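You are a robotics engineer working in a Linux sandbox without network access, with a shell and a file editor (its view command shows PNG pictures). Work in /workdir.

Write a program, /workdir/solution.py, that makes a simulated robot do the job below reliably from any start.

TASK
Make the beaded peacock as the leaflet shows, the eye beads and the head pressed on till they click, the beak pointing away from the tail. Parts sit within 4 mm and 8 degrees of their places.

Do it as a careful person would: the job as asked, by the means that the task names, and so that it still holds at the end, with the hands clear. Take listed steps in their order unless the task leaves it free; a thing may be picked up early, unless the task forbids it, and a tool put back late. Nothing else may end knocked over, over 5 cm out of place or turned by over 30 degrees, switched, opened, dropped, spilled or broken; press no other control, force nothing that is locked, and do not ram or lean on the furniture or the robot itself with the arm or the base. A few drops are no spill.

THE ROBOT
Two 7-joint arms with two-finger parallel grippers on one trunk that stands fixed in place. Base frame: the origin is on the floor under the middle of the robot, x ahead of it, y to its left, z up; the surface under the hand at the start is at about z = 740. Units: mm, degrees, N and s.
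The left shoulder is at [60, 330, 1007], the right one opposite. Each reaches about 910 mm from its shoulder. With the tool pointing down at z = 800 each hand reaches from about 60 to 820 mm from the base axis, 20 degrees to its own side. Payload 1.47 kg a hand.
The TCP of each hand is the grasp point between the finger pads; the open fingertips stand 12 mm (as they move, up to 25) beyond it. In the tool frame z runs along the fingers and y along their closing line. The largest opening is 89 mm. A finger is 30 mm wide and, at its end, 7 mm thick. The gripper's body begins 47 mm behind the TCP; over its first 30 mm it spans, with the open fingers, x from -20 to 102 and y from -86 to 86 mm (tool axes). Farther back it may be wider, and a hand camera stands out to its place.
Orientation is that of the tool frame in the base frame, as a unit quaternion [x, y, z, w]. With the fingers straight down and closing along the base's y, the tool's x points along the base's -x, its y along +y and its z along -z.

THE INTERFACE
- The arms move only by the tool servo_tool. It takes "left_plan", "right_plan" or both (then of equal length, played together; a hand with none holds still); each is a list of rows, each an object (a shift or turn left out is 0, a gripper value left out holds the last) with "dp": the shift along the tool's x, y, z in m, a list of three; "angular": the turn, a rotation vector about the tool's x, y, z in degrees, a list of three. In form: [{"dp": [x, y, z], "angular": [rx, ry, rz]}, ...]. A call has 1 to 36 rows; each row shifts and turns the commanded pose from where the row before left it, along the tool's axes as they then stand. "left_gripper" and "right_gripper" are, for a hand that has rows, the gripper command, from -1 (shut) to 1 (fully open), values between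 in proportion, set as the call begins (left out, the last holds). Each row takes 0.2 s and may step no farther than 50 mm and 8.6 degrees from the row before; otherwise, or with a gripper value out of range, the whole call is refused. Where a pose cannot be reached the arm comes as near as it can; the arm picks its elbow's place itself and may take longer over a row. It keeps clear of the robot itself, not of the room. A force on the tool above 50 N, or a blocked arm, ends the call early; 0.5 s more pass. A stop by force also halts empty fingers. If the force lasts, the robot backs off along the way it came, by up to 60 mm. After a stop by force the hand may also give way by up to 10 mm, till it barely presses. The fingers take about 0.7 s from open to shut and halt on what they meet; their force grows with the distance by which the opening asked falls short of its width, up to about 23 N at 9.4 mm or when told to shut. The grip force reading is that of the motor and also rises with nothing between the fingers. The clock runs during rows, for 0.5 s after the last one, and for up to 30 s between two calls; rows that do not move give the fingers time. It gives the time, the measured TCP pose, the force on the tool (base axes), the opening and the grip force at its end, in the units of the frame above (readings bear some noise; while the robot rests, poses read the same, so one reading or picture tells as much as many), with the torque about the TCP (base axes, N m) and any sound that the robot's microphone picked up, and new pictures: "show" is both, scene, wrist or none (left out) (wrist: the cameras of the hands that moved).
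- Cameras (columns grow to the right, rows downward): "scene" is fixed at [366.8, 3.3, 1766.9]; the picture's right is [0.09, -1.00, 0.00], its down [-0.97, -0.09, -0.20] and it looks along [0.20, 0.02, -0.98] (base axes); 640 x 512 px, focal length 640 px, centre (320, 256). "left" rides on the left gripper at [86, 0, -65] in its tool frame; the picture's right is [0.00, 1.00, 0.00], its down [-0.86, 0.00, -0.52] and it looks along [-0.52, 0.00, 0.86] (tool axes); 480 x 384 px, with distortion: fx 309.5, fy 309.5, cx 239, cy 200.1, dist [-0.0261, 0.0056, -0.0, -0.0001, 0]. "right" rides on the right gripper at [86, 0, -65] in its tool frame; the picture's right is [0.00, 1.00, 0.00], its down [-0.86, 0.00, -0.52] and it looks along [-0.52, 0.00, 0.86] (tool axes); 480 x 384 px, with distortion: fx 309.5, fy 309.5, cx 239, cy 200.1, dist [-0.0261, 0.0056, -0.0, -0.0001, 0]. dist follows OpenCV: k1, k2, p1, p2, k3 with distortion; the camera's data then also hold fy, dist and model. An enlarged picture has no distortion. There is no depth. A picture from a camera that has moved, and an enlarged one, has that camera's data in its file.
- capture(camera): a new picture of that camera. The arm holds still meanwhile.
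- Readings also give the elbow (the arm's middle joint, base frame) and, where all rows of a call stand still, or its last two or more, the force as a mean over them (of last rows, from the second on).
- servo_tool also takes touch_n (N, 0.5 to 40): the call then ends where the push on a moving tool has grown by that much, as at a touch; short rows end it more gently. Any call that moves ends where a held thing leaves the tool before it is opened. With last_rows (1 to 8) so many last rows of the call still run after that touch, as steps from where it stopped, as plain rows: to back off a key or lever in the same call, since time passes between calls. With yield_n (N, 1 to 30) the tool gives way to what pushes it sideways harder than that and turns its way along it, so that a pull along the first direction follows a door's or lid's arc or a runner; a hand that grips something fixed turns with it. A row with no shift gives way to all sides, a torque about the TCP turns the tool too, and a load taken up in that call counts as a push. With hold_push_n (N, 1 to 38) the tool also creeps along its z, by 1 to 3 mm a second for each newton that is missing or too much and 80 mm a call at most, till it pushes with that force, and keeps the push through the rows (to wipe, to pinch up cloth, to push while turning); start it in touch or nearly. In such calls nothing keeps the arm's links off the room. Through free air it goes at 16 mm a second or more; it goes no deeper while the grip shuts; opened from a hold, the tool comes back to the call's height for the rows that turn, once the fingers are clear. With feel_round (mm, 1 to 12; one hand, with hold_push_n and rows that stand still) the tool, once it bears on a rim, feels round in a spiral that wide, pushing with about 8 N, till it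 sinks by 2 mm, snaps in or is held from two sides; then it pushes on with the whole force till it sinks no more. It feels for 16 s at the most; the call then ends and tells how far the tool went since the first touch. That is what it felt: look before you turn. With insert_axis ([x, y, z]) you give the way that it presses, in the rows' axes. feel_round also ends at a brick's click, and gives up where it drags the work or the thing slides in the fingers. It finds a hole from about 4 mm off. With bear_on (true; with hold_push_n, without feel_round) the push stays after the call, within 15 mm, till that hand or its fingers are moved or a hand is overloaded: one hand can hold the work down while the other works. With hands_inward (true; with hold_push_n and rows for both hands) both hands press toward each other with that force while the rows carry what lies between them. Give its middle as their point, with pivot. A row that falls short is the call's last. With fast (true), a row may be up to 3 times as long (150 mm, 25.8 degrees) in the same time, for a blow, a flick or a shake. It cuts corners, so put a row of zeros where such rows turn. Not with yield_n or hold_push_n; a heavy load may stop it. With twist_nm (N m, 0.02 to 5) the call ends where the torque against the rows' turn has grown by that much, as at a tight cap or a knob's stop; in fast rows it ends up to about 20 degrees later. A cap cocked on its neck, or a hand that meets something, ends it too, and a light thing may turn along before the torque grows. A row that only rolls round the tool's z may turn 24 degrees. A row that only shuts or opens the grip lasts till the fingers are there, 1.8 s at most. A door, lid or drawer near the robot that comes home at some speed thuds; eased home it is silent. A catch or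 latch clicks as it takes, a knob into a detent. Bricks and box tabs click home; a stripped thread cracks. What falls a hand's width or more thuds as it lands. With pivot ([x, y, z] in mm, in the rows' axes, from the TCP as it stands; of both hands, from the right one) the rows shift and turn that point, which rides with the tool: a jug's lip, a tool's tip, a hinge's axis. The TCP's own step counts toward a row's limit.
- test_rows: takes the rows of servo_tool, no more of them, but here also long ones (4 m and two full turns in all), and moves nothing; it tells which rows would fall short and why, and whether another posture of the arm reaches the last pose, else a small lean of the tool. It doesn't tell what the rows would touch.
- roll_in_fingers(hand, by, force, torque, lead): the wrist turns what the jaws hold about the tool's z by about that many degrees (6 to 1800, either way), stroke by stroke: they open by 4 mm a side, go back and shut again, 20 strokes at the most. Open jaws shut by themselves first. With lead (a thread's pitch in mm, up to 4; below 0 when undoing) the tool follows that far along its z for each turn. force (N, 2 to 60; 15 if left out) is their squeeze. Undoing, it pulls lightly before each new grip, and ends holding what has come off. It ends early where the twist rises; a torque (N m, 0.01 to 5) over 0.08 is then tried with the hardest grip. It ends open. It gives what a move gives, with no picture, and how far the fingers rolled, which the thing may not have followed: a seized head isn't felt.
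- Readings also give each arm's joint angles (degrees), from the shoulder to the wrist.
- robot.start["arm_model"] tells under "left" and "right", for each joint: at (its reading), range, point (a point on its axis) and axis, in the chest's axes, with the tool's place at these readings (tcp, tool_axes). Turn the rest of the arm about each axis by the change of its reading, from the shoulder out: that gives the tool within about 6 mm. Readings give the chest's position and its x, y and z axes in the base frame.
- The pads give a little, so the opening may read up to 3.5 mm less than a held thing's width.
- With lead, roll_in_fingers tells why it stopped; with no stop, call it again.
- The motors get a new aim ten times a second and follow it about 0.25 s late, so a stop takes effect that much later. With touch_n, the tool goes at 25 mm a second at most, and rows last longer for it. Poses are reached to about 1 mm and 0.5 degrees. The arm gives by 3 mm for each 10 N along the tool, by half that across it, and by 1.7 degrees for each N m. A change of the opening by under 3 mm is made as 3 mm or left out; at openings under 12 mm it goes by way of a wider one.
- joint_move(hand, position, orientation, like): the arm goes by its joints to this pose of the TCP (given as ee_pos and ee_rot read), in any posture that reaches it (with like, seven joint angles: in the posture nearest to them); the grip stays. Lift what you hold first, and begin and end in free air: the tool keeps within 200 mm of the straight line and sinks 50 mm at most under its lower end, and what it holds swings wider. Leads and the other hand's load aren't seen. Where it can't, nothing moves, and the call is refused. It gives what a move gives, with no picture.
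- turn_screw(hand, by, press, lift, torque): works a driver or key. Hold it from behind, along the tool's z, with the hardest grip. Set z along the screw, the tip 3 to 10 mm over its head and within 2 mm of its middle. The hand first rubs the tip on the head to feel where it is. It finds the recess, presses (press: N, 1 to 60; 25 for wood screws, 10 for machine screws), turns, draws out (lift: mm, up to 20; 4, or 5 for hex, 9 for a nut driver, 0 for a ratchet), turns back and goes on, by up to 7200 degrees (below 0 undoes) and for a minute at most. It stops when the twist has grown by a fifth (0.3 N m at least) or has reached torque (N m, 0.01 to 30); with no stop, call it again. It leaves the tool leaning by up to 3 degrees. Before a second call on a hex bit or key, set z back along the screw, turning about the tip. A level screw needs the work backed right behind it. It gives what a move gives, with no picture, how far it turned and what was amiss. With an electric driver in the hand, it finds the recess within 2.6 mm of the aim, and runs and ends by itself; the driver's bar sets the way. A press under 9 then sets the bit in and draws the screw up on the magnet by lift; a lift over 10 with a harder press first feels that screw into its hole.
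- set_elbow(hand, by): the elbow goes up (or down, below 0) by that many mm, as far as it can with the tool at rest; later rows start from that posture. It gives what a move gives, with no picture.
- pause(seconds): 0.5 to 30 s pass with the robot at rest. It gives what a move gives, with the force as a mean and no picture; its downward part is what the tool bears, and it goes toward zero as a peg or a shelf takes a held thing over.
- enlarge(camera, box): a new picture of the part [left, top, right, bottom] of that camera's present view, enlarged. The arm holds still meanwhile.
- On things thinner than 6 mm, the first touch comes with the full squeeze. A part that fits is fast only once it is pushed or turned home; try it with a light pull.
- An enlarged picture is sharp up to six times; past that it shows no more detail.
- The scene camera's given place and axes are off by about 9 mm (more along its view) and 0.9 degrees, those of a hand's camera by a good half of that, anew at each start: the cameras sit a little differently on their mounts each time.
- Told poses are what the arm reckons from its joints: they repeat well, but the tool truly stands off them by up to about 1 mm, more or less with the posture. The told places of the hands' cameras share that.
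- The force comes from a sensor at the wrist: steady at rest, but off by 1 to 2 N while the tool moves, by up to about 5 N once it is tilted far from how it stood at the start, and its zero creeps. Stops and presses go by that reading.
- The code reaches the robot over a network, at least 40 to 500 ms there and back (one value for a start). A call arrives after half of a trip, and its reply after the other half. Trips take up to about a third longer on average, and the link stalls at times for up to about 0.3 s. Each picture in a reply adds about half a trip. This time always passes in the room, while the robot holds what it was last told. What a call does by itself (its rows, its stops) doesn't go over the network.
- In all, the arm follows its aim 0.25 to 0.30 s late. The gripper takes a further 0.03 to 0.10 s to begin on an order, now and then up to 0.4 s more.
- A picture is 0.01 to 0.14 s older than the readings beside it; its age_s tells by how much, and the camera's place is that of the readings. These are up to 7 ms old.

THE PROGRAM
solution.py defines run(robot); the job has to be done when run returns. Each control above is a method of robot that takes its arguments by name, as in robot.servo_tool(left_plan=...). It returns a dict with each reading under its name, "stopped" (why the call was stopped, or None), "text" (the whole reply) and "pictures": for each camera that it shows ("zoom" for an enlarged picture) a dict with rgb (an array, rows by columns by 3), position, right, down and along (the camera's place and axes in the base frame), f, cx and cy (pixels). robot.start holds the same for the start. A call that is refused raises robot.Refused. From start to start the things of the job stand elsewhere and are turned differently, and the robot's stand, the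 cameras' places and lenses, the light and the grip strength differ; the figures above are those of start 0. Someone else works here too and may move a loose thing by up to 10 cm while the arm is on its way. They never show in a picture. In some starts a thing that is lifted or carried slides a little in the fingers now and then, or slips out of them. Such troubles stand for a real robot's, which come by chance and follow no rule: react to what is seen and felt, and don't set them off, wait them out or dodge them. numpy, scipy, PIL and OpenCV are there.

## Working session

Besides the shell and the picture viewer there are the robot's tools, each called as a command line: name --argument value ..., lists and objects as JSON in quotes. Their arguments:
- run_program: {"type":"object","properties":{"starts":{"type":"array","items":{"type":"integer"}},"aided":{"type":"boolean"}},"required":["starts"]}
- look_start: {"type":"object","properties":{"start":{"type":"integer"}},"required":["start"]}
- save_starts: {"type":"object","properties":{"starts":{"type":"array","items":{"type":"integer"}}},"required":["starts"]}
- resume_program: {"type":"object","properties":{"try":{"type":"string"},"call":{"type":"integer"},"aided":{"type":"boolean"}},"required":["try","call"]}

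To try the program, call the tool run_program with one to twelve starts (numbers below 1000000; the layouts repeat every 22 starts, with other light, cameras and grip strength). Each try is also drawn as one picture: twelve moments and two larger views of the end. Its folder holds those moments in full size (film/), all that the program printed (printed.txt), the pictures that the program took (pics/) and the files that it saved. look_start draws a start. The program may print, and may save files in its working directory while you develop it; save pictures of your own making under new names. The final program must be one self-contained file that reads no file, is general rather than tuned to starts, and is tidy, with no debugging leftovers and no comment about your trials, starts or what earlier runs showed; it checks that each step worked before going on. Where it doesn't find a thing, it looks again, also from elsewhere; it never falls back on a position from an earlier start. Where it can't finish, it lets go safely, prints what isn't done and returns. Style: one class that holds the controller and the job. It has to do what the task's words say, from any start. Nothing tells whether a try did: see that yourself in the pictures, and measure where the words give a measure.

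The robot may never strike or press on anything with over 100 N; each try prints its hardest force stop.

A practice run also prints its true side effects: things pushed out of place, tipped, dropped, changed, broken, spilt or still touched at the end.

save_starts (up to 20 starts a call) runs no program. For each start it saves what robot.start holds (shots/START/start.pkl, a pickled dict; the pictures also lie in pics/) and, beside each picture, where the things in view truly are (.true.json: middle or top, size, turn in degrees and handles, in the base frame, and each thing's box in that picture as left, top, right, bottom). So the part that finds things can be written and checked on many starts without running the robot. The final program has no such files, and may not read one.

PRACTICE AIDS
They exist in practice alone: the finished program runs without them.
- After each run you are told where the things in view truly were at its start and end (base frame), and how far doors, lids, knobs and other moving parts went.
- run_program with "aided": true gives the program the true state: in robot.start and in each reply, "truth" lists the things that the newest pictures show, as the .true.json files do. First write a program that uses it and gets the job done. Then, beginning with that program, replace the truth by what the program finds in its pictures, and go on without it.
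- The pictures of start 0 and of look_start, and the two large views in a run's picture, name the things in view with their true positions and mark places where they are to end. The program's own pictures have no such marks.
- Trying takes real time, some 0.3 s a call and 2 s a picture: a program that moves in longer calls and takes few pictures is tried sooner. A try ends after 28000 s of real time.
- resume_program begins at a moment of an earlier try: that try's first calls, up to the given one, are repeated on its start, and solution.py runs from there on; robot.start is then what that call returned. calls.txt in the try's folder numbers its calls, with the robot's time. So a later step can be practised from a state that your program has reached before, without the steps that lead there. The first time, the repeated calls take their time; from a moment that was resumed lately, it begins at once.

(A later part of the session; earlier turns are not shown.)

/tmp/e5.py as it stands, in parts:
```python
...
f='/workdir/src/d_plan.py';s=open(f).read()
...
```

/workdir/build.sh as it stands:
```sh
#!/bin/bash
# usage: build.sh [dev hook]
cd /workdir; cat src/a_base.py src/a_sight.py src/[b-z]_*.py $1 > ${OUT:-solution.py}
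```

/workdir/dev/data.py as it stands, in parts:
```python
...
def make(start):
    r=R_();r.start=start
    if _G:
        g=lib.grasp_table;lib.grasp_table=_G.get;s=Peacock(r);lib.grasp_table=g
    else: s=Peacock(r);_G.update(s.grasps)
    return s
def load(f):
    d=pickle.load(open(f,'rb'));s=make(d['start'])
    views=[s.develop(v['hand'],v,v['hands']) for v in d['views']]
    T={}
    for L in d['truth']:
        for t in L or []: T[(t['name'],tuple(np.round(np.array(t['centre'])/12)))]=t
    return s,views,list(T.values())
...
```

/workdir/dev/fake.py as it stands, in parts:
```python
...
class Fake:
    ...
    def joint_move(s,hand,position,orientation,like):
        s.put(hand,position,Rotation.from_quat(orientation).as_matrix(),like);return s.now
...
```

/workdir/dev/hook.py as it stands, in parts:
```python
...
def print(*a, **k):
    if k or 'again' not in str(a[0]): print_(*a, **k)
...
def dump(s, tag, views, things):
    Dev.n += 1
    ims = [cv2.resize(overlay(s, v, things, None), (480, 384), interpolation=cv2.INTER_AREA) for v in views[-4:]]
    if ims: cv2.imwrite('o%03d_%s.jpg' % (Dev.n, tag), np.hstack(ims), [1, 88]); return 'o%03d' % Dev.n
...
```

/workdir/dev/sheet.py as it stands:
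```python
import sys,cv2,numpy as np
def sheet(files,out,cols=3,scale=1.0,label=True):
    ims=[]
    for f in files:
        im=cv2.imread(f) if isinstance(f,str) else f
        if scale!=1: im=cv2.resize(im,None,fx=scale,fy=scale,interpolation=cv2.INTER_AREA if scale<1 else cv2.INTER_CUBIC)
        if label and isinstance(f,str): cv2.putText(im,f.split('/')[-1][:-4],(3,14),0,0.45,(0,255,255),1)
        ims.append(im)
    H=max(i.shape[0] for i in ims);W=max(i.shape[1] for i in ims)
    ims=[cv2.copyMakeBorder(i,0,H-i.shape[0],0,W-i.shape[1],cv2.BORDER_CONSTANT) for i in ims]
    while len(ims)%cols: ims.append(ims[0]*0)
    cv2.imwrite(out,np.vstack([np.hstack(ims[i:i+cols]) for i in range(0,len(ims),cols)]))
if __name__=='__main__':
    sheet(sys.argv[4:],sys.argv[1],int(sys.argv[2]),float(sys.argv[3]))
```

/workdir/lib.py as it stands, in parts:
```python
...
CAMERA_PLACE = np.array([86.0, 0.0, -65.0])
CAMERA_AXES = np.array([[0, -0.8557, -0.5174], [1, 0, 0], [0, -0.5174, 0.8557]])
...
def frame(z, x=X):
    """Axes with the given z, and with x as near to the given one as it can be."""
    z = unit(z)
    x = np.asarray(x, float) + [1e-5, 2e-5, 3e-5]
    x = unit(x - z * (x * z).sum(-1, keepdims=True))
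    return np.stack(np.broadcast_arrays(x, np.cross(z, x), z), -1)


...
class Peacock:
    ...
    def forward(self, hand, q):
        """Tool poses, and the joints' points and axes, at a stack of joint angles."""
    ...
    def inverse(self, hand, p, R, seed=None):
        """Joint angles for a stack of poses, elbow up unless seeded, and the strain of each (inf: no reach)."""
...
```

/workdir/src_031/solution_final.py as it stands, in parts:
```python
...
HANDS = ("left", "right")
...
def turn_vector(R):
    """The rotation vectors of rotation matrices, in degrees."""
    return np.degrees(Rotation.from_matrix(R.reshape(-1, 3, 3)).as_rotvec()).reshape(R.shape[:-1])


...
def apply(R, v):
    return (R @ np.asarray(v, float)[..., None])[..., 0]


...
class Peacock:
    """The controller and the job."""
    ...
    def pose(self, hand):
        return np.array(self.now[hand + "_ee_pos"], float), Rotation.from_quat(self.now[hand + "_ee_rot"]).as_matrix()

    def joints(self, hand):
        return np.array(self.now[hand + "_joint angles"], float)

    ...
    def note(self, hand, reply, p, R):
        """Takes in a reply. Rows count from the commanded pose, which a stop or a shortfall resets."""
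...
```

```bash
cd /workdir && ls runs/033_start131/pics/*.png | sed 's/.*\///' | awk -F_ '$1>=590 && $1<=930' | sort -n | tr '\n' ' '; cat runs/033_start131/pics/610_zoom.json 2>/dev/null | head -c 900; echo; cat dev/hook.py | head -120
```

```text
600_zoom.png 605_zoom.png 617_zoom.png 621_zoom.png 623_zoom.png 625_zoom.png 646_zoom.png 647_zoom.png 656_zoom.png 667_zoom.png 671_zoom.png 680_zoom.png 682_zoom.png 692_zoom.png 694_zoom.png 696_zoom.png 698_zoom.png 703_zoom.png 708_zoom.png 710_zoom.png 712_zoom.png 717_zoom.png 719_zoom.png 729_zoom.png 731_zoom.png 733_zoom.png 735_zoom.png 740_zoom.png 745_zoom.png 747_zoom.png 750_zoom.png 754_zoom.png 757_zoom.png 760_zoom.png 763_zoom.png 765_zoom.png 767_zoom.png 774_zoom.png 776_zoom.png 784_zoom.png 786_zoom.png 788_zoom.png 790_zoom.png 795_zoom.png 800_zoom.png 802_zoom.png 804_zoom.png 808_zoom.png 811_zoom.png 814_zoom.png 817_zoom.png 820_zoom.png 822_zoom.png 831_zoom.png 837_zoom.png 846_zoom.png 848_zoom.png 850_zoom.png 852_zoom.png 861_zoom.png 863_zoom.png 865_zoom.png 867_zoom.png 872_zoom.png 877_zoom.png 879_zoom.png 881_zoom.png 885_zoom.png 888_zoom.png 891_zoom.png 895_zoom.png 899_zoom.png 902_zoom.png 904_zoom.png 906_zoom.png 914_zoom.png 916_zoom.png 923_zoom.png 925_zoom.png 927_zoom.png 929_zoom.png 


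import resource, pickle, time, traceback, os
np.set_printoptions(precision=1, suppress=True, linewidth=200)
cv2.setNumThreads(1)
RESUME = None
STOP_AT = None
SOFT = []
UNSETTLE = []
CROOKED = []
MOVED = []
DUMP = []
ROLL = []
ENDWISE = []
print_ = print
def print(*a, **k):
    if k or 'again' not in str(a[0]): print_(*a, **k)
class Dev:
    calls = 0; s = None; n = 0; truth = {}
    f = open('log.txt', 'w')
def log(*a): print('%4d %5.0f' % (Dev.calls, Dev.s.now['t'] if Dev.s else 0), *a, file=Dev.f, flush=True)
def r1(x): return np.round(x, 1).tolist()
class Spy:
    def __init__(s, robot): s.r = robot; s.start = robot.start; s.Refused = robot.Refused
    def __getattr__(s, name):
        def call(**k):
            Dev.calls += 1
            try: r = getattr(s.r, name)(**k)
            except s.Refused as e:
                log('REFUSED', name, {a: r1(b) for a, b in k.items() if a in ('position', 'like')}, k.get('hand'), r1(Dev.s.joints(k['hand'])) if 'hand' in k else '', e); raise
            if r.get('stopped') and ('touch_n' not in k or 'touch' not in r['stopped']): log('STOPPED', name, r['stopped'])
            if r.get('heard'): log('HEARD', r['heard'])
            if Dev.trace and name == 'servo_tool':
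                h = 'left' if 'left_plan' in k else 'right'
                Dev.trace(h, r, k)
            return r
        return call
Dev.trace = None
def overlay(s, v, things, centre, size=340):
    im = np.ascontiguousarray(np.clip(v.image * 130, 0, 255).astype(np.uint8)[..., ::-1])
    w = s.obstacles(things); w.balls = np.vstack([w.balls[w.balls[:, 3] > 1]] + [placed(FILLING[t.kind], t.p, t.R) for t in things if t.kind in FILLING]); w.boxes = [b for b in w.boxes if b[3][2] < 50] + v.blocks
    for t in things:
        P, ways, off, noise, st = s.edges_of(v, t, w, 1.2)
        for a, o, n, q in zip(project(v, P)[0], off, noise, st):
            cv2.circle(im, tuple(np.round(a * 16).astype(int)), 10, (0, 255, 0) if q > 0 and abs(o) < 2.5 * n else (0, 255, 255) if q > 0 else (0, 0, 255), -1, cv2.LINE_AA, 4)
    return im
def dump(s, tag, views, things):
    Dev.n += 1
    ims = [cv2.resize(overlay(s, v, things, None), (480, 384), interpolation=cv2.INTER_AREA) for v in views[-4:]]
    if ims: cv2.imwrite('o%03d_%s.jpg' % (Dev.n, tag), np.hstack(ims), [1, 88]); return 'o%03d' % Dev.n
def wrap(name):
    def deco(f):
        old = getattr(Peacock, name)
        setattr(Peacock, name, lambda s, *a, **k: f(lambda: old(s, *a, **k), s, *a, **k))
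    return deco
@wrap('fit')
def _(go, s, views, things, *a, **k): Dev.views, Dev.things = views, things; return go()
@wrap('survey')
def _(go, s):
    log('survey')
    try: go()
    except s.Setback as e: log('SETBACK', e); raise
    finally: log('surveyed', s.plinth and (r1(s.plinth.p), r1(turn_vector(s.plinth.R)[2]), 'agree %.2f' % s.agreement(s.plinth)), 'missing', s.missing(), [(p.kind, *np.round(p.p).astype(int).tolist()) for p in s.parts if p.state == 'loose'])
@wrap('travel')
def _(go, s, hand, p, R, q):
    ok = go()
    if not ok: log('TRAVEL FAILED', hand, r1(p), 'at', r1(s.pose(hand)[0]), 'q', r1(s.joints(hand)), 'want', r1(q), s.now['stopped'])
    return ok
@wrap('bring_camera')
def _(go, s, hand, *a, **k):
    ok = go()
    if not ok: log('NO CAMERA PLACE', hand)
    return ok
@wrap('plan')
def _(go, s, parts, slot):
    t = time.process_time(); p = go(); kind = parts[0].kind
    if p:
        g = s.grasps[kind]; i = p.grasp
        log('== plan', kind, slot, p.hand, 'cost %.1f' % p.cost, r1(p.part.p), 'up %.2f' % p.part.R[2, 2], 'slant %.0f h %.0f w %.1f gc %.1f' % (angle(-g.R[i][:, 2], Z), g.height[i], g.width[i], g.cost[i]), p.rest and ('rest', r1(p.rest.p), 'up %.1f' % p.rest.R[2, 2]), 'cpu %.0f' % (time.process_time() - t))
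    else: log('== no plan', kind, slot)
    return p
@wrap('check_part')
def _(go, s, hand, part):
    p0 = part.p; n = Dev.n
    try: go()
    finally: log('check', part.kind, 'moved', r1(part.p - p0), 'agree %.2f of %d' % (s.agreement(part, -1), part.shown[-1]), dump(s, 'check', part.views[-1:], [part]))
@wrap('take')
def _(go, s, plan):
    go()
    if abs(s.grasps[plan.part.kind].R[plan.grasp, 2, 1]) > 0.9:
        log('ENDWISE'); ENDWISE.remove(plan.part.kind) if plan.part.kind in ENDWISE else 0
    log('took', 'opening %.1f of %.1f' % (s.opening(plan.hand), plan.part.width), 'grip', s.now[plan.hand + '_gripper_force'])
@wrap('lift')
def _(go, s, hand):
    part = s.held[hand]; rows = []
    Dev.trace = lambda h, r, k: rows.append(r1(part.unloaded[2] - r[h + '_wrist_force'][2]))
    try: go()
    finally: Dev.trace = None; log('lift', part.kind, *rows)
@wrap('sight_in')
def _(go, s, hand, slot):
    part = s.held[hand]; site = s.site(part.kind, slot); g0 = part.grip; pl = s.plinth.p
    if (part.kind, slot) in MOVED: MOVED.remove((part.kind, slot)); s.lose(None, 'forced move')
    if (part.kind, slot) in DUMP:
        DUMP.remove((part.kind, slot)); old = s.placings; s.placings = lambda *a: [np.array([np.inf])]
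        try: s.free_hand(hand)
        finally: del s.placings
    try: go()
    finally: log('sight', 'grip', r1(part.grip[0] - g0[0]), r1(turn_vector(part.grip[1] @ g0[1].T)), 'mouth', r1(s.site(part.kind, slot).mouth - site.mouth), 'plinth', r1(s.plinth.p - pl), 'doubt %.2f' % s.doubt(*Dev.things[:2], site), [(t.confirmed.astype(int).tolist(), t.shown.tolist()) for t in Dev.things], dump(s, 'sight', Dev.views, Dev.things))
def traced(name):
    @wrap(name)
    def _(go, s, hand, site, course=None):
        global CLICK_PUSH
        if course: site = s.site(s.held[hand].kind, site)
        p = course.end if course else s.seated_tool(hand, site)[0]; z = course.zero if course else s.force(hand); rows = []
        Dev.trace = lambda h, r, k: rows.append('%s F%s' % (r1((np.array(r[h + '_ee_pos']) - p) @ site.R), r1((np.array(r[h + '_wrist_force']) - z) @ site.R)) + ('*' if r.get('heard') else ''))
        CLICK_PUSH = 42
        if course and s.undone()[0] in SOFT and s.held[hand].width > SHOULDER: CLICK_PUSH = 6; course.hardest = 13
        ok = None
        try: ok = go(); return ok
        finally: Dev.trace = None; log(name, bool(ok), 'opening', s.opening(hand), ' | '.join(rows[name == 'thread':]).replace(', ', ' '))
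```

```bash
cd /workdir && cat > /tmp/map.py <<'E'
import sys,glob,json,re
d=sys.argv[1]; a,b=int(sys.argv[2]),int(sys.argv[3])
calls=[l.split() for l in open(d+'/calls.txt')]
en=[c for c in calls if c[3]=='enlarge']
pics=sorted(glob.glob(d+'/pics/*_zoom.png'),key=lambda f:int(f.split('/')[-1].split('_')[0]))
print(len(en),len(pics),file=sys.stderr)
for c,p in zip(en,pics):
    if a<=int(c[0])<=b:
        j=json.load(open(p[:-3]+'json'))
        print(c[0],c[1],p,{k:j[k] for k in j if k in('camera','position','f')},file=sys.stderr)
        print(p)
E
python3 /tmp/map.py runs/033_start131 585 700 > /tmp/l.txt; python3 dev/sheet.py v/a.png 5 0.55 $(cat /tmp/l.txt); cat runs/033_start131/pics/680_zoom.json
```

```text
{"position": [611.0, 93.2, 1019.8], "right": [0.8574, -0.5139, -0.0276], "down": [-0.2878, -0.4342, -0.8536], "along": [0.4266, 0.7398, -0.5203], "f": 355.8, "cx": 224.4, "cy": 168.3, "age_s": 0.047}1073 1073
590 910.6 runs/033_start131/pics/646_zoom.png {'position': [689.3, 310.9, 1085.8], 'f': 703.1}
591 910.8 runs/033_start131/pics/647_zoom.png {'position': [558.5, 117.3, 967.6], 'f': 395.0}
599 930.9 runs/033_start131/pics/656_zoom.png {'position': [837.3, -47.3, 919.4], 'f': 505.4}
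610 948.0 runs/033_start131/pics/667_zoom.png {'position': [439.6, 90.5, 875.8], 'f': 458.2}
614 956.5 runs/033_start131/pics/671_zoom.png {'position': [533.4, -0.7, 882.7], 'f': 490.1}
623 973.7 runs/033_start131/pics/680_zoom.png {'position': [611.0, 93.2, 1019.8], 'f': 355.8}
625 977.4 runs/033_start131/pics/682_zoom.png {'position': [689.6, 321.5, 1097.6], 'f': 703.1}
634 994.5 runs/033_start131/pics/692_zoom.png {'position': [520.4, 490.2, 1139.9], 'f': 302.8}
636 996.6 runs/033_start131/pics/694_zoom.png {'position': [640.2, 359.8, 1140.5], 'f': 302.8}
638 999.2 runs/033_start131/pics/696_zoom.png {'position': [519.5, 229.9, 1139.3], 'f': 302.8}
640 1001.4 runs/033_start131/pics/698_zoom.png {'position': [640.5, 99.4, 1139.2], 'f': 302.8}
645 1009.7 runs/033_start131/pics/703_zoom.png {'position': [520.6, -432.7, 1139.5], 'f': 302.8}
650 1018.1 runs/033_start131/pics/708_zoom.png {'position': [640.4, -301.3, 1139.7], 'f': 302.8}
652 1020.7 runs/033_start131/pics/710_zoom.png {'position': [520.1, -171.1, 1139.4], 'f': 302.8}
654 1023.9 runs/033_start131/pics/712_zoom.png {'position': [639.8, -41.9, 1140.2], 'f': 302.8}
658 1037.5 runs/033_start131/pics/717_zoom.png {'position': [569.5, 125.3, 1021.2], 'f': 365.0}
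660 1041.1 runs/033_start131/pics/719_zoom.png {'position': [666.5, 342.0, 1098.4], 'f': 703.1}
670 1060.4 runs/033_start131/pics/729_zoom.png {'position': [520.0, 489.8, 1140.0], 'f': 302.8}
672 1062.5 runs/033_start131/pics/731_zoom.png {'position': [640.4, 360.0, 1140.0], 'f': 302.8}
674 1065.1 runs/033_start131/pics/733_zoom.png {'position': [520.4, 230.7, 1140.5], 'f': 302.8}
676 1067.3 runs/033_start131/pics/735_zoom.png {'position': [640.1, 99.4, 1139.8], 'f': 302.8}
681 1075.7 runs/033_start131/pics/740_zoom.png {'position': [520.1, -431.9, 1140.0], 'f': 302.8}
686 1084.0 runs/033_start131/pics/745_zoom.png {'position': [640.2, -300.8, 1140.1], 'f': 302.8}
688 1086.5 runs/033_start131/pics/747_zoom.png {'position': [520.2, -170.2, 1139.9], 'f': 302.8}
690 1089.2 runs/033_start131/pics/750_zoom.png {'position': [639.5, -40.9, 1140.4], 'f': 302.8}
694 1100.0 runs/033_start131/pics/754_zoom.png {'position': [419.5, 526.0, 1028.9], 'f': 703.1}
697 1104.7 runs/033_start131/pics/757_zoom.png {'position': [270.8, 329.4, 1000.2], 'f': 589.3}
700 1109.4 runs/033_start131/pics/760_zoom.png {'position': [453.4, 562.4, 1028.5], 'f': 703.1}
```

View /workdir/v/a.png

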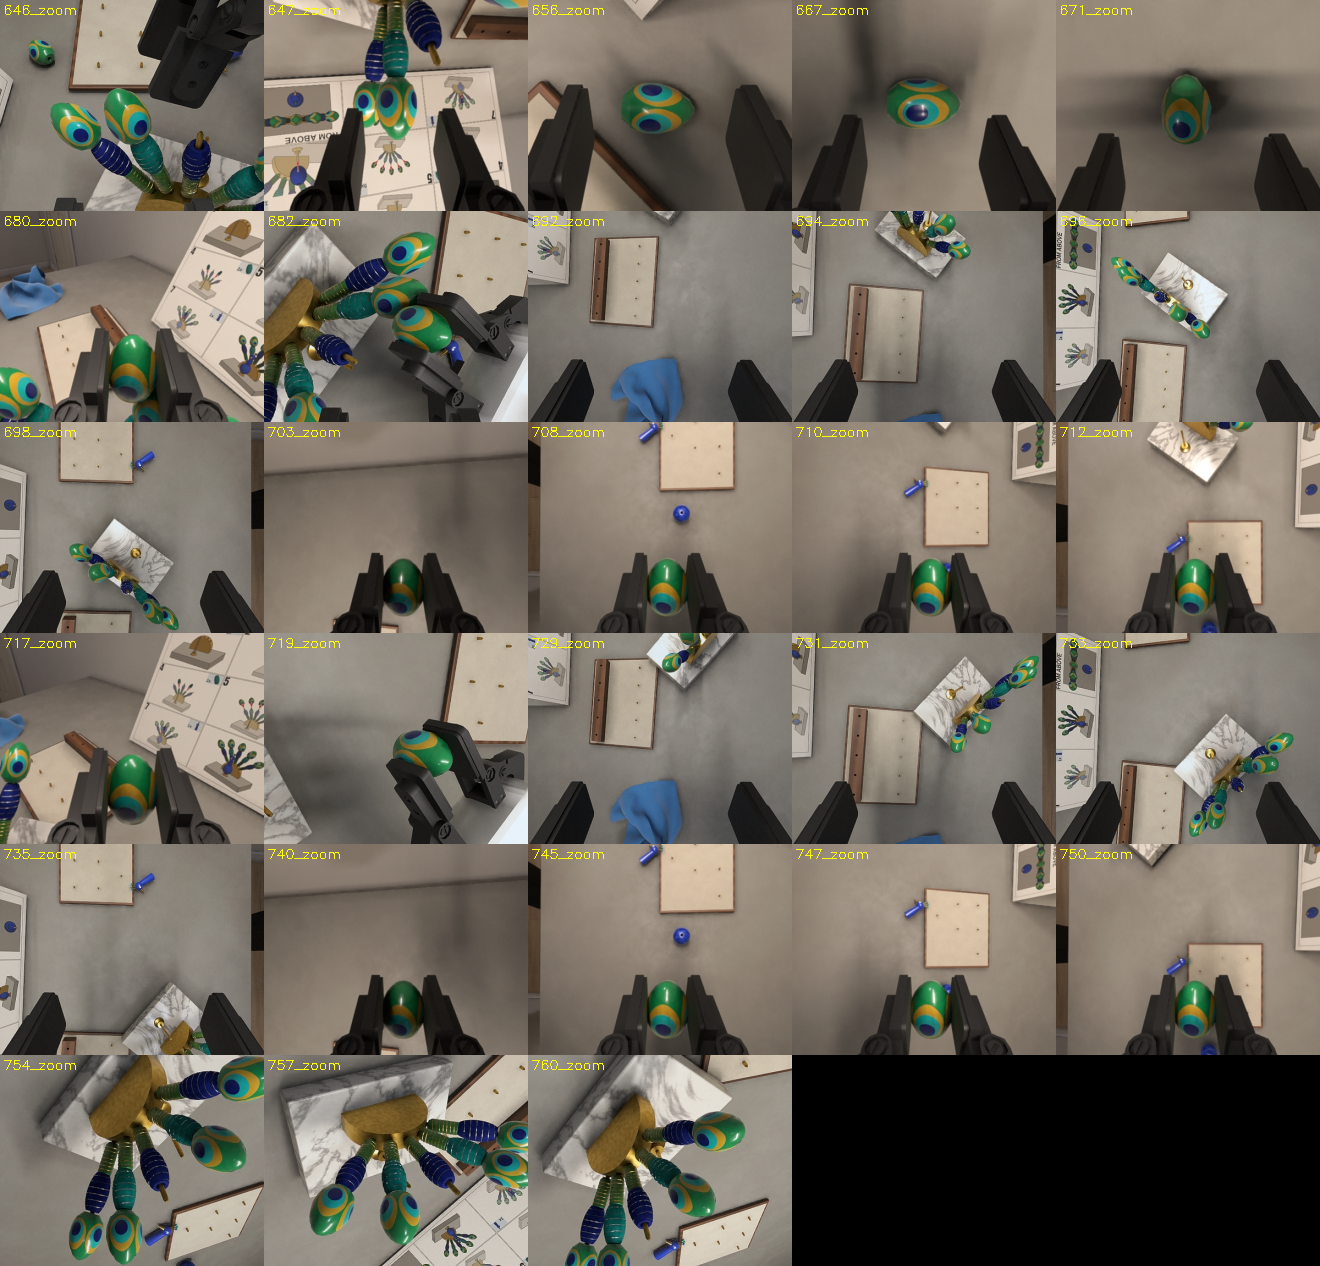

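```bash
cd /workdir && sed -n 120,260p dev/hook.py; cat dev/replay.py; cat dev/sum.sh
```

```text
        finally: Dev.trace = None; log(name, bool(ok), 'opening', s.opening(hand), ' | '.join(rows[name == 'thread':]).replace(', ', ' '))
for n in ('thread', 'push_home'): traced(n)
@wrap('grip_shoulder')
def _(go, s, hand, course):
    e = course.end; go(); log('shoulder rise %.0f' % length(course.end - e), 'width %.1f' % s.held[hand].width, 'opening', s.opening(hand), 'F', r1(s.force(hand) - course.zero), 'push %.1f' % s.push_on(hand, course))
@wrap('check_feathers')
def _(go, s, views):
    fit = s.fit; out = []
    def spy(v, things, *a, **k): fit(v, things, *a, **k); out.append('%.2f/%d' % (s.agreement(things[0]), things[0].shown.sum()))
    s.fit = spy
    try: go()
    finally: del s.fit
    if out: log('feathers', *out)
@wrap('search_fingers')
def _(go, s, hand, views):
    keep = Dev.views, Dev.things; t = go(); Dev.views, Dev.things = keep; part = s.held[hand]
    log('search_fingers %.2f against %.2f' % (s.agreement(t), s.agreement(part)), r1((t.p - part.p) @ s.pose(hand)[1]), 'TAKEN' * (s.agreement(t) > s.agreement(part) + 0.08).item()); return t
@wrap('settle')
def _(go, s, part): log('settle', part.kind, part.slot); go()
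@wrap('plan_combing')
def _(go, s, part):
    t = time.process_time(); p = go()
    log('comb plan', part.kind, r1(part.p), p and (p.hand, 'cost %.1f' % p.cost, 'draw', r1(p.comb.draw), 'off', r1(p.p - part.p), 'z', r1(p.R[:, 2]), 'open %.0f' % p.comb.opening[0], 'rolls' * p.comb.rolls), 'cpu %.0f' % (time.process_time() - t)); return p
@wrap('search_seat')
def _(go, s, kind, slot):
    n = Dev.calls; go()
    if Dev.calls > n: log('search_seat', kind, slot, s.parts[-1].kind, s.parts[-1].state, '%.2f' % s.agreement(s.parts[-1]))
@wrap('leaning_feathers')
def _(go, s, limit):
    r = go(); fs = Dev.things[1:]
    inp = [((f.riders[-1].p - s.site('quill', k).p) @ s.site('quill', k).R)[1] for k, f in enumerate(fs)]
    log('leans', r1([f.lean for f in fs]), 'in-plane', r1(inp), 'agree', [round(s.agreement(f), 2).item() for f in Dev.things], r1(s.plinth.p), r1(turn_vector(s.plinth.R)[2]), len(Dev.views), dump(s, 'inspect', Dev.views, [p for p in s.parts if p.state == 'set'])); return r
@wrap('right_feather')
def _(go, s, f):
    p = f.p; rows = []; across = s.plinth.R[:, 1]
    Dev.trace = lambda h, r, k: rows.append('%s y%.1f w%.1f g%.0f' % (h[0], (np.array(r[h + '_ee_pos']) - s.plinth.p) @ across - HUB[1], r[h + '_opening'], r[h + '_gripper_force']))
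    try: go()
    finally: Dev.trace = None; log('right', f.riders[0].slot, 'lean %.1f seen %.1f agree %.2f/%d' % (f.lean, (f.p - p) @ across, s.agreement(f), f.shown.sum()), ' | '.join(rows[-5:]), dump(s, 'right', Dev.views, [f]))
@wrap('picking_costs')
def _(go, s, hand, part, among=True):
    c, q = go()
    if part.kind in ENDWISE and not part.rests and part.R[2, 2] < 0.5 and length(part.p[:2] - [450, 0]) > 90:
        e = np.where(abs(s.grasps[part.kind].R[:, 2, 1]) > 0.9, c, np.inf)
        if np.isfinite(e).any(): c = e
    return c, q
@wrap('let_go')
def _(go, s, hand, slot):
    part = s.held[hand]; Dev.views = []
    try: go()
    finally:
        if part.state != 'held':
            site = s.site(part.kind, slot); log('confirm', r1((part.p - site.p) @ site.R), 'tilt %.1f' % angle(part.R[:, 2], site.R[:, 2]), 'roll %.0f' % angle(part.R[:, 0], site.R[:, 0]) * (part.kind == 'head'), part.confirmed.astype(int).tolist(), part.shown.tolist(), dump(s, 'confirm', Dev.views, [part]))
    if (part.kind, slot) in UNSETTLE:
        UNSETTLE.remove((part.kind, slot)); s.lose(part, 'forced loss')
@wrap('sits_right')
def _(go, s, part):
    if (part.kind, part.slot) in CROOKED: CROOKED.remove((part.kind, part.slot)); return False
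    return go()
@wrap('advance')
def _(go, s, kind, slot):
    if STOP_AT and kind == STOP_AT: raise KeyboardInterrupt
    if not any(s.held.values()) and s.up_to_date:
        st = {k: v for k, v in vars(s).items() if k not in ('robot', 'now', 'grasps')}
        st['parts'] = [Record(**{**vars(p), 'views': []}) for p in s.parts]
        pickle.dump(st, open('state%04d.pkl' % Dev.calls, 'wb'))
    try:
        if (kind, slot) in ROLL:
            ROLL.remove((kind, slot)); s.raking_combs = lambda *a: []
            Dev.trace = lambda h, r, k: log(r1(r[h + '_ee_pos']), r1(r[h + '_wrist_force']), r['stopped'])
            try: s.comb([p for p in s.parts if (p.kind, p.state) == (kind, 'loose')])
            finally: del s.raking_combs; Dev.trace = None
        go()
    except s.Setback as e: log('SETBACK', kind, slot, e); raise
def run(robot):
    if RESUME:
        st = pickle.load(open(RESUME, 'rb')); Dev.calls = int(RESUME[-8:-4])
        s = Peacock.__new__(Peacock); s.leaning = None; s.traps = []; s.vain_surveys = 0; vars(s).update(st); s.robot, s.now = Spy(robot), robot.start; s.aim = {h: s.pose(h) for h in HANDS}; s.grasps = {kind: grasp_table(kind) for kind in PROFILES}
    else: s = Peacock(Spy(robot))
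    Dev.s = s
    try: s.build()
    except KeyboardInterrupt: pass
    except Exception: log(traceback.format_exc()); print(traceback.format_exc()[-600:]); return
    s.finish(); log('end', 'cpu %.0f' % time.process_time(), 'MB', resource.getrusage(0).ru_maxrss // 1024, s.undone())
"""Rebuilds views from a run's saved pictures (runs with dev/hook.py)."""
import sys,re,json;sys.path[:0]=['/workdir','/workdir/dev']
from data import *
_start=pickle.load(open('/workdir/shots/0/start.pkl','rb'))
def state(run,call):
    d='/workdir/runs/%s/'%run
    f=max(f for f in glob.glob(d+'state*.pkl') if int(f[-8:-4])<=call)
    s=make(_start); vars(s).update(pickle.load(open(f,'rb'))); return s
def enlarges(run):
    d='/workdir/runs/%s/'%run
    refused=[int(l[:4]) for l in open(d+'log.txt') if 'REFUSED' in l]
    calls=[int(l.split()[0]) for l in open(d+'calls.txt') if 'enlarge' in l]
    for r in refused: calls=[c+(c>=r) for c in calls]
    return dict(zip(calls,sorted((f[:-4] for f in glob.glob(d+'pics/*zoom.png')),key=lambda f:int(f.split('/')[-1][:-5]))))
def pic_of(run,call): return enlarges(run)[call]
def view(s,run,call,hand,opening=50,other=None):
    f=pic_of(run,call); j=json.load(open(f+'.json'))
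    A=np.array([j['right'],j['down'],j['along']]).T; R=A@CAMERA_AXES.T; R=frame(R[:,2],R[:,0]); p=np.array(j['position'])-R@CAMERA_PLACE
    j['rgb']=cv2.imread(f+'.png')[...,::-1]
    h=s.arms[OTHER[hand]].home
    return s.develop(hand,j,{hand:(p,R,opening),OTHER[hand]:other or (h.p,h.R,50)})
def checks(run,kind):
    "(call, hand, planned position, agreement)"
    out=[]
    for l in open('/workdir/runs/%s/log.txt'%run):
        m=re.search(r'== plan (\w+) \w+ (left|right) cost [\d.]+ (\[.*?\])',l)
        if m: plan=m; fresh=True
        m=re.search(r'check (\w+) moved .* agree ([\d.]+)',l)
        if m and m[1]==kind and fresh: out.append((int(l[:4]),plan[2],np.array(eval(plan[3])),float(m[2])))
        if m or 'comb' in l: fresh=False
    return out
def survey_views(s,run,call):
    "views of the last survey before call"
    L=[l for l in open('/workdir/runs/%s/log.txt'%run) if re.match(r'\s*\d+\s+\d+ survey',l) and int(l[:4])<=call]
    a,b=int(L[-2][:4]),int(L[-1][:4]); out=[]
    for c,f in enlarges(run).items():
        j=json.load(open(f+'.json'))
        if a<c<=b and j['f']<330 and j['along'][2]<-0.9: out.append(view(s,run,c,'left' if j['position'][1]>30 else 'right'))
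    return out
#!/bin/bash
# usage: sum.sh NNN
for d in /workdir/runs/$1_start*; do echo "## ${d##*/} refused $(grep -c REFUSED $d/log.txt) travel $(grep -c 'TRAVEL F' $d/log.txt) nocam $(grep -c 'NO CAM' $d/log.txt) $(tail -1 $d/log.txt | cut -c1-150)"
grep -e SETBACK -e "STOPPED.*\(left the tool\|above\|blocked\)" -e leans -e Error -e 'no plan' -e 'search_seat' -e 'shoulder' -e 'settle' -e TAKEN -e ENDWISE -e "'rest'" -e 'HEARD [^s]' $d/log.txt | cut -c1-170 | head -${2:-12}
echo "   snaps $(grep -o '[0-9.]*\]\*' $d/log.txt | tr -d ']*' | tr '\n' ' ')"; done
```

```bash
cd /workdir && cat > /tmp/d.py <<'E'
import glob,numpy as np
for d in sorted(glob.glob('runs/03[023]_start*')):
    c=[l.split() for l in open(d+'/calls.txt')]
    t=[(int(b[0]),float(b[1])-float(a[1])) for a,b in zip(c,c[1:]) if b[3]=='joint_move' and a[3]=='joint_move']
    x=np.array([v for _,v in t])
    print(d[5:],len(x),np.percentile(x,[50,90]).round(1),[(k,round(v,1)) for k,v in t if v>3.1][:12])
E
python3 /tmp/d.py | tail -26
```

```text
030_start110 157 [1.9 2.5] [(685, 3.2), (806, 3.2)]
030_start111 148 [1.8 2.4] [(39, 3.2), (48, 3.1), (81, 3.1), (684, 3.2)]
032_start112 131 [2.  2.4] []
032_start113 137 [2.1 2.6] []
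032_start114 133 [2.1 2.6] [(38, 3.3), (689, 3.1)]
032_start115 121 [1.9 2.4] []
032_start116 112 [1.9 2.5] []
032_start117 116 [2.1 2.7] [(448, 3.1), (596, 3.2)]
032_start118 148 [1.9 2.5] [(38, 3.2), (712, 3.2)]
032_start119 140 [1.9 2.4] []
032_start120 118 [1.9 2.4] [(607, 3.2), (667, 3.2), (757, 3.1), (782, 3.2)]
032_start121 114 [2.3 2.8] [(589, 3.2), (676, 3.2), (765, 3.5)]
032_start122 122 [2.1 2.6] [(38, 3.2), (686, 3.6), (717, 3.6), (825, 3.6)]
032_start123 123 [1.9 2.5] [(638, 3.1)]
033_start124 136 [2.  2.6] [(38, 3.4), (632, 3.7), (661, 3.5), (746, 3.1), (773, 3.4), (794, 3.4)]
033_start125 187 [1.9 2.5] [(37, 3.5), (479, 3.1), (538, 3.1), (1006, 3.4), (1167, 3.4)]
033_start126 116 [2.1 2.7] [(597, 3.4), (736, 3.5)]
033_start127 142 [2.  2.7] [(38, 3.3), (249, 3.2), (483, 3.2), (717, 3.2), (724, 3.2), (859, 3.1)]
033_start128 148 [2.1 2.6] [(38, 3.5), (389, 3.2), (629, 3.4), (680, 3.7), (710, 3.3), (826, 3.4), (909, 3.6)]
033_start129 174 [1.9 2.5] [(800, 3.2), (849, 3.4), (857, 3.2), (961, 3.4), (969, 3.1), (983, 3.3)]
033_start130 120 [2.1 2.6] [(36, 3.6), (119, 3.7), (825, 3.8)]
033_start131 1342 [2.  2.7] [(37, 3.4), (333, 3.1), (621, 3.3), (656, 3.7), (668, 3.2), (711, 3.4), (732, 3.3), (746, 3.6), (764, 3.4), (807, 3.4), (882, 3.4), (941, 3.4)]
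033_start132 155 [2.1 2.7] [(46, 3.3), (62, 3.2), (682, 3.7), (706, 3.9)]
033_start133 188 [1.9 2.6] [(717, 3.5), (753, 3.3), (790, 3.3), (826, 3.4), (935, 3.5), (971, 3.3)]
033_start134 128 [2.2 2.8] [(39, 3.3), (616, 3.3), (686, 3.5), (803, 3.3)]
033_start135 140 [2.2 2.6] [(609, 3.5), (839, 3.4)]
```

```bash
cd /workdir && cat > solution.py <<'E'
import pickle
def run(robot):
    s = robot.start
    for k in s:
        if k not in ('pictures', 'arm_model', 'text'): print(k, s[k])
    pickle.dump({k: v for k, v in s.items() if k != 'pictures'}, open('now.pkl', 'wb'))
E
```

```text
(no output)
```

resume_program --try "033_start131" --call 620

```text
start 131: the program ran to its end; ended at 960 s after 0 calls; force stops 0; side effects: none; picture: runs/034_start131/film.png
truly, at the start (base frame, mm): peacock plinth middle [637.0, 141.0, 785.0], turned -21.0 degrees; quill middle [751.0, 469.0, 799.0], turned 86.0 degrees; large navy silk bead middle [582.0, 497.0, 757.0], turned -66.0 degrees; quill middle [747.0, 427.0, 799.0], turned 86.0 degrees; large teal silk bead middle [581.0, 424.0, 757.0], turned 136.0 degrees; quill middle [744.0, 385.0, 799.0], turned 86.0 degrees; large navy silk bead middle [652.0, 361.0, 766.0], turned 86.0 degrees; quill middle [741.0, 343.0, 799.0], turned 86.0 degrees; large teal silk bead middle [582.0, 294.0, 757.0], turned 17.0 degrees; quill middle [738.0, 301.0, 799.0], turned 86.0 degrees; large navy silk bead middle [697.0, 341.0, 766.0], turned 14.0 degrees; lapis body bead middle [646.0, -260.0, 761.0], turned 32.0 degrees; eye bead middle [695.0, -185.0, 762.0], turned 164.0 degrees; eye bead middle [805.0, -74.0, 753.0], turned 34.0 degrees; eye bead middle [578.0, -132.0, 753.0], turned 123.0 degrees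; eye bead middle [805.0, -145.0, 753.0], turned 32.0 degrees
truly, at the end (base frame, mm): peacock plinth middle [637.0, 141.0, 785.0], turned -21.0 degrees; quill middle [646.0, 165.0, 846.0], turned 52.0 degrees; large navy silk bead middle [589.0, 190.0, 839.0], turned -118.0 degrees; quill middle [671.0, 156.0, 841.0], turned 55.0 degrees; large teal silk bead middle [679.0, 153.0, 858.0], turned 103.0 degrees; quill middle [621.0, 175.0, 841.0], turned -125.0 degrees; large navy silk bead middle [705.0, 144.0, 839.0], turned 163.0 degrees; quill middle [691.0, 149.0, 826.0], turned 59.0 degrees; large teal silk bead middle [613.0, 177.0, 858.0], turned 4.0 degrees; quill middle [602.0, 184.0, 826.0], turned -102.0 degrees; large navy silk bead middle [645.0, 165.0, 865.0], turned -3.0 degrees; lapis body bead middle [646.0, -260.0, 761.0], turned 32.0 degrees; eye bead middle [563.0, 201.0, 866.0], turned -94.0 degrees; eye bead middle [451.0, -33.0, 754.0], turned -53.0 degrees; eye bead middle [731.0, 135.0, 866.0], turned 160.0 degrees; eye bead middle [694.0, 148.0, 895.0], turned 175.0 degrees
stopped None
t 960.2
left_ee_pos [430.0, 420.3, 1029.7]
left_ee_rot [0.973, -0.001, 0.231, 0.0]
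left_wrist_force [-0.5, 0.6, 0.3]
left_ft_torque [-0.08, -0.06, -0.03]
left_opening 28.4
left_gripper_force 0.1
left_joint angles [-13.0, -38.8, -3.6, 149.6, 7.3, 43.6, -20.5]
left_elbow [-80.0, 300.9, 1268.0]
right_ee_pos [632.5, 87.2, 881.2]
right_ee_rot [0.898, 0.168, 0.364, -0.178]
right_wrist_force [0.6, 0.2, -0.6]
right_ft_torque [0.02, 0.02, 0.03]
right_opening 0.0
right_gripper_force 16.9
right_joint angles [35.2, 34.4, -2.0, 108.5, -16.2, -11.2, 30.0]
right_elbow [231.8, -211.1, 1219.1]
chest position [-0.3, -0.1, 1007.1]
chest axes [[1.0, 0.0, 0.0], [0.0, 1.0, 0.0], [0.0, 0.0, 1.0]]
```

resume_program --try "033_start131" --call 621

```text
start 131: the program ran to its end; ended at 964 s after 0 calls; force stops 0; side effects: none; picture: runs/035_start131/film.png
truly, at the start (base frame, mm): peacock plinth middle [637.0, 141.0, 785.0], turned -21.0 degrees; quill middle [751.0, 469.0, 799.0], turned 86.0 degrees; large navy silk bead middle [582.0, 497.0, 757.0], turned -66.0 degrees; quill middle [747.0, 427.0, 799.0], turned 86.0 degrees; large teal silk bead middle [581.0, 424.0, 757.0], turned 136.0 degrees; quill middle [744.0, 385.0, 799.0], turned 86.0 degrees; large navy silk bead middle [652.0, 361.0, 766.0], turned 86.0 degrees; quill middle [741.0, 343.0, 799.0], turned 86.0 degrees; large teal silk bead middle [582.0, 294.0, 757.0], turned 17.0 degrees; quill middle [738.0, 301.0, 799.0], turned 86.0 degrees; large navy silk bead middle [697.0, 341.0, 766.0], turned 14.0 degrees; lapis body bead middle [646.0, -260.0, 761.0], turned 32.0 degrees; eye bead middle [695.0, -185.0, 762.0], turned 164.0 degrees; eye bead middle [805.0, -74.0, 753.0], turned 34.0 degrees; eye bead middle [578.0, -132.0, 753.0], turned 123.0 degrees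; eye bead middle [805.0, -145.0, 753.0], turned 32.0 degrees
truly, at the end (base frame, mm): peacock plinth middle [637.0, 141.0, 785.0], turned -21.0 degrees; quill middle [646.0, 165.0, 846.0], turned 52.0 degrees; large navy silk bead middle [589.0, 190.0, 839.0], turned -118.0 degrees; large teal silk bead middle [679.0, 153.0, 858.0], turned 103.0 degrees; large navy silk bead middle [705.0, 144.0, 839.0], turned 163.0 degrees; large teal silk bead middle [613.0, 177.0, 858.0], turned 4.0 degrees; quill middle [602.0, 184.0, 826.0], turned -102.0 degrees; large navy silk bead middle [645.0, 165.0, 865.0], turned -3.0 degrees; lapis body bead middle [646.0, -260.0, 761.0], turned 32.0 degrees; eye bead middle [563.0, 201.0, 866.0], turned -94.0 degrees; eye bead middle [451.0, -33.0, 754.0], turned -53.0 degrees; eye bead middle [731.0, 135.0, 866.0], turned 160.0 degrees; eye bead middle [694.0, 148.0, 895.0], turned 175.0 degrees; eye bead middle [598.0, 183.0, 895.0], turned -72.0 degrees; eye bead board middle [680.0, -110.0, 748.0], turned -90.0 degrees; peacock leaflet middle [937.0, 176.0, 873.0], turned -92.0 degrees
stopped None
t 964.1
left_ee_pos [430.0, 420.2, 1029.8]
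left_ee_rot [0.973, -0.001, 0.231, 0.0]
left_wrist_force [-0.5, 0.3, 0.2]
left_ft_torque [-0.04, -0.05, -0.02]
left_opening 28.4
left_gripper_force 0.1
left_joint angles [-13.0, -38.8, -3.6, 149.6, 7.3, 43.6, -20.5]
left_elbow [-80.0, 300.9, 1268.0]
right_ee_pos [618.5, 114.2, 976.6]
right_ee_rot [0.621, 0.34, 0.611, -0.355]
right_wrist_force [1.2, 0.3, -0.7]
right_ft_torque [0.1, -0.02, 0.12]
right_opening 0.0
right_gripper_force 16.9
right_joint angles [-23.8, 93.5, 87.4, 113.6, -5.6, -31.1, -86.8]
right_elbow [348.8, -400.1, 987.1]
chest position [-0.3, -0.1, 1007.1]
chest axes [[1.0, 0.0, 0.0], [0.0, 1.0, 0.0], [0.0, 0.0, 1.0]]
```

```bash
cd /workdir; cat dev/data.py; ls runs/034_start131 runs/035_start131; ls shots | tr '\n' ' '
```

```text
import sys,pickle,glob,time;sys.path[:0]=['/workdir','/workdir/dev']
from lib import *
import lib
from sheet import sheet
np.set_printoptions(precision=1,suppress=True,linewidth=200)
cv2.setNumThreads(1)
KIND={'navy':'navy','teal':'teal','eye bead board':None,'quill board':None,'eye bead':'eye','body':'body','head':'head','quill':'quill','plinth':'plinth'}
def kind_of(n): return next((v for k,v in KIND.items() if k in n),None)
class R_:
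    class Refused(Exception): pass
_G={}
def make(start):
    r=R_();r.start=start
    if _G:
        g=lib.grasp_table;lib.grasp_table=_G.get;s=Peacock(r);lib.grasp_table=g
    else: s=Peacock(r);_G.update(s.grasps)
    return s
def load(f):
    d=pickle.load(open(f,'rb'));s=make(d['start'])
    views=[s.develop(v['hand'],v,v['hands']) for v in d['views']]
    T={}
    for L in d['truth']:
        for t in L or []: T[(t['name'],tuple(np.round(np.array(t['centre'])/12)))]=t
    return s,views,list(T.values())
def draw(s,v,things,k=1,box=None):
    im=np.clip(v.image*130,0,255).astype(np.uint8)[...,::-1];im=cv2.resize(im,None,fx=k,fy=k,interpolation=cv2.INTER_CUBIC)
    w=s.obstacles(things);w.balls=np.vstack([w.balls[w.balls[:,3]>1]]+[placed(FILLING[t.kind],t.p,t.R) for t in things if t.kind in FILLING]);w.boxes=[b for b in w.boxes if b[3][2]<50]+v.blocks
    for t in things:
        P,ways,off,noise,st=s.edges_of(v,t,w,1.2)
        for a,o,n,q in zip(project(v,P)[0],off,noise,st):
            cv2.circle(im,tuple(np.round(((a+.5)*k-.5)*16).astype(int)),10,(0,255,0) if q>0 and abs(o)<2.5*n else (0,255,255) if q>0 else (0,0,255),-1,cv2.LINE_AA,4)
    if box is not None:
        c=((project(v,box[0])[0]+.5)*k).astype(int);im=cv2.getRectSubPix(im,(box[1],box[1]),(float(c[0]),float(c[1])))
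    return im
yaw=lambda R:np.degrees(np.arctan2(R[1,0],R[0,0])).round(1)
def calibrated(f):
    s,views,T=load(f'/workdir/runs/017_start{f}/survey.pkl');strips=views[:4]+views[7:11]
    s.plinth=s.find_plinth(strips);s.expect(s.plinth,(10,10,.3),(.1,.1,8));s.fit(views,[s.plinth],(14,10,6,3,2,1.5,1),True)
    return s,views,strips,T
runs/034_start131:
calls.txt
film
film.png
now.pkl
printed.txt
solution.py

runs/035_start131:
calls.txt
film
film.png
now.pkl
printed.txt
solution.py
0 1 10 11 12 13 14 15 16 17 18 19 2 20 21 3 4 5 6 7 8 9 
```

```bash
cd /workdir && ./build.sh && OUT=lib.py ./build.sh && cat > /tmp/a.py <<'E'
import sys;sys.path[:0]=['/workdir','/workdir/dev']
from data import *
import json
s=make(pickle.load(open('shots/0/start.pkl','rb')))
h='right'
a=np.array([35.2, 34.4, -2.0, 108.5, -16.2, -11.2, 30.0]);b=np.array([-23.8, 93.5, 87.4, 113.6, -5.6, -31.1, -86.8])
q=np.linspace(a,b,13);p,R=s.forward(h,q)[:2]
for x,y in zip(p,R):print(x,(y[:,2]*100).round())
pe,Re=np.array([618.5, 114.2, 976.6]),Rotation.from_quat([0.621, 0.34, 0.611, -0.355]).as_matrix()
print('ik',s.inverse(h,pe[None],Re[None]), 'seeded',s.inverse(h,pe[None],Re[None],a))
for n in (671,680,712,717):
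    j=json.load(open('runs/033_start131/pics/%d_zoom.json'%n))
    A=np.array([j['right'],j['down'],j['along']]).T; R=A@CAMERA_AXES.T; R=frame(R[:,2],R[:,0]); p=np.array(j['position'])-R@CAMERA_PLACE
    print(n,p,(R[:,2]*100).round(),s.inverse(h,p[None],R[None]))
print(s.arms[h].low,s.arms[h].high)
E
python3 /tmp/a.py
```

```text
[632.6  87.8 882. ] [ 59.  44. -67.]
[608.3 101.4 829.3] [ 52.  48. -71.]
[581.4 114.8 786.2] [ 44.  52. -73.]
[554.  129.  754.7] [ 37.  57. -73.]
[528.8 144.3 736. ] [ 30.  63. -72.]
[508.3 160.3 730.5] [ 25.  69. -68.]
[495.1 175.7 738.2] [ 22.  75. -62.]
[491.1 188.5 758.2] [ 22.  81. -54.]
[497.7 196.  789.1] [ 23.  86. -45.]
[515.2 195.2 828.9] [ 28.  90. -34.]
[542.7 183.  875.3] [ 34.  91. -23.]
[578.3 156.7 925.6] [ 42.  90. -12.]
[619.1 114.  977. ] [52. 86. -0.]
ik (array([[ 26.5,  49.7,  -0.6,  98.7, -37. , -64. ,  20.2]]), array([0.1])) seeded (array([[ 25.7,  49.7,   0.4,  98.8, -37.2, -63.7,  19.6]]), array([0.1]))
671 [446.7   1.  818.7] [  -1.   -0. -100.] (array([[ 41.6,  19.4,  -1.2, 118. ,   1.1,  43.2,  40.9]]), array([0.]))
680 [642.2 149.9 933.6] [51. 86. -0.] (array([[ 29. ,  61.6,  -1.4,  83.6, -35.7, -61. ,  22.1]]), array([0.]))
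712 [ 629.9  -81.7 1040.5] [ -8.  52. -85.] (array([[  8.5,  26. ,   5.3,  76. ,  30.1,  77.3, -81.6]]), array([0.]))
717 [614.9 171.9 935.3] [72. 69.  0.] (array([[ 41. ,  56.4,   0.1,  95.7,  -3.3, -62.2,   2.8]]), array([0.]))
[-120. -100. -150.   38. -155.  -80. -171.] [120. 110. 150. 170. 155. 120. 171.]
```

```bash
cd /workdir && cat > /tmp/h1.py <<'E'

import pickle
np.set_printoptions(precision=1, suppress=True, linewidth=200)
def run(robot):
    class Fake: start = pickle.load(open('/workdir/shots/0/start.pkl', 'rb'))
    s = Peacock(Fake); s.robot, s.now = robot, robot.start; s.aim = {h: s.pose(h) for h in HANDS}
    h = 'right'; a = s.joints(h); b = np.array([25.7, 49.7, 0.4, 98.8, -37.2, -63.7, 19.6])
    def rows(p, R):
        start, axes = s.aim[h]
        before = np.vstack([axes[None], R[:-1]]).transpose(0, 2, 1)
        shifts, swings = apply(before, np.diff(p, axis=0, prepend=[start])) / 1000, turn_vector(before @ R)
        return [{"dp": dp.tolist(), "angular": sw.tolist()} for dp, sw in zip(shifts, swings)]
    p, R = s.forward(h, np.linspace(a, b, 13)[1:])[:2]
    r = robot.test_rows(right_plan=rows(p, R)); print({k: v for k, v in r.items() if k != 'pictures'})
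    def go(q):
        p, R = s.forward(h, q[None])[:2]; t = s.now['t']
        try:
            r = robot.joint_move(hand=h, position=p[0].tolist(), like=q.tolist(), orientation=Rotation.from_matrix(R[0]).as_quat().tolist())
            s.note(h, r, p[0], R[0]); print('want', q, 'got', s.joints(h) - q, r['stopped'], round(r['t'] - t, 1), r['text'][:0])
        except robot.Refused as e: print('refused', q, e)
    up = np.array([0, -25, 0, 0, 0, 0, 0.])
    go(a + up)
    for j6 in (-40, -50, -55, -60, -64, -70, -76):
        q = b + up; q[5] = j6; go(q)
        if abs(s.joints(h) - q).max() > 20: break
E
./build.sh /tmp/h1.py
```

```text
(no output)
```

resume_program --try "033_start131" --call 620

```text
start 131: the program ran to its end; ended at 965 s after 3 calls; force stops 0; side effects: none; picture: runs/036_start131/film.png
truly, at the start (base frame, mm): peacock plinth middle [637.0, 141.0, 785.0], turned -21.0 degrees; quill middle [751.0, 469.0, 799.0], turned 86.0 degrees; large navy silk bead middle [582.0, 497.0, 757.0], turned -66.0 degrees; quill middle [747.0, 427.0, 799.0], turned 86.0 degrees; large teal silk bead middle [581.0, 424.0, 757.0], turned 136.0 degrees; quill middle [744.0, 385.0, 799.0], turned 86.0 degrees; large navy silk bead middle [652.0, 361.0, 766.0], turned 86.0 degrees; quill middle [741.0, 343.0, 799.0], turned 86.0 degrees; large teal silk bead middle [582.0, 294.0, 757.0], turned 17.0 degrees; quill middle [738.0, 301.0, 799.0], turned 86.0 degrees; large navy silk bead middle [697.0, 341.0, 766.0], turned 14.0 degrees; lapis body bead middle [646.0, -260.0, 761.0], turned 32.0 degrees; eye bead middle [695.0, -185.0, 762.0], turned 164.0 degrees; eye bead middle [805.0, -74.0, 753.0], turned 34.0 degrees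; eye bead middle [578.0, -132.0, 753.0], turned 123.0 degrees; eye bead middle [805.0, -145.0, 753.0], turned 32.0 degrees
truly, at the end (base frame, mm): peacock plinth middle [637.0, 141.0, 785.0], turned -21.0 degrees; quill middle [646.0, 165.0, 846.0], turned 52.0 degrees; large navy silk bead middle [589.0, 190.0, 839.0], turned -118.0 degrees; large teal silk bead middle [679.0, 153.0, 858.0], turned 103.0 degrees; quill middle [602.0, 184.0, 826.0], turned -102.0 degrees; large navy silk bead middle [645.0, 165.0, 865.0], turned -3.0 degrees; eye bead middle [563.0, 201.0, 866.0], turned -94.0 degrees; eye bead middle [451.0, -33.0, 754.0], turned -53.0 degrees; eye bead middle [731.0, 135.0, 866.0], turned 160.0 degrees; eye bead middle [694.0, 148.0, 895.0], turned 175.0 degrees; eye bead middle [598.0, 183.0, 895.0], turned -72.0 degrees; peacock head middle [574.0, -62.0, 749.0], turned 140.0 degrees; quill board middle [692.0, 389.0, 753.0], turned -94.0 degrees; polishing cloth middle [630.0, 700.0, 758.0], its own corners [[682.0, 776.0, 741.0], [630.0, 783.0, 748.0], [607.0, 606.0, 741.0], [712.0, 687.0, 753.0]], 29% lying open
{'stopped': None, 'text': 'every row is in reach', 'every row is in reach': ''}
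want [ 35.2   9.4  -2.  108.5 -16.2 -11.2  30. ] got [ 1.3  0.1 -1.   0.1  2.2  0.  -2. ] None 3.5 
want [ 25.7  24.7   0.4  98.8 -37.2 -40.   19.6] got [ 22.4   3.4 -30.7  -2.7  -2.2  -5.6  15.4] None 1.5
```

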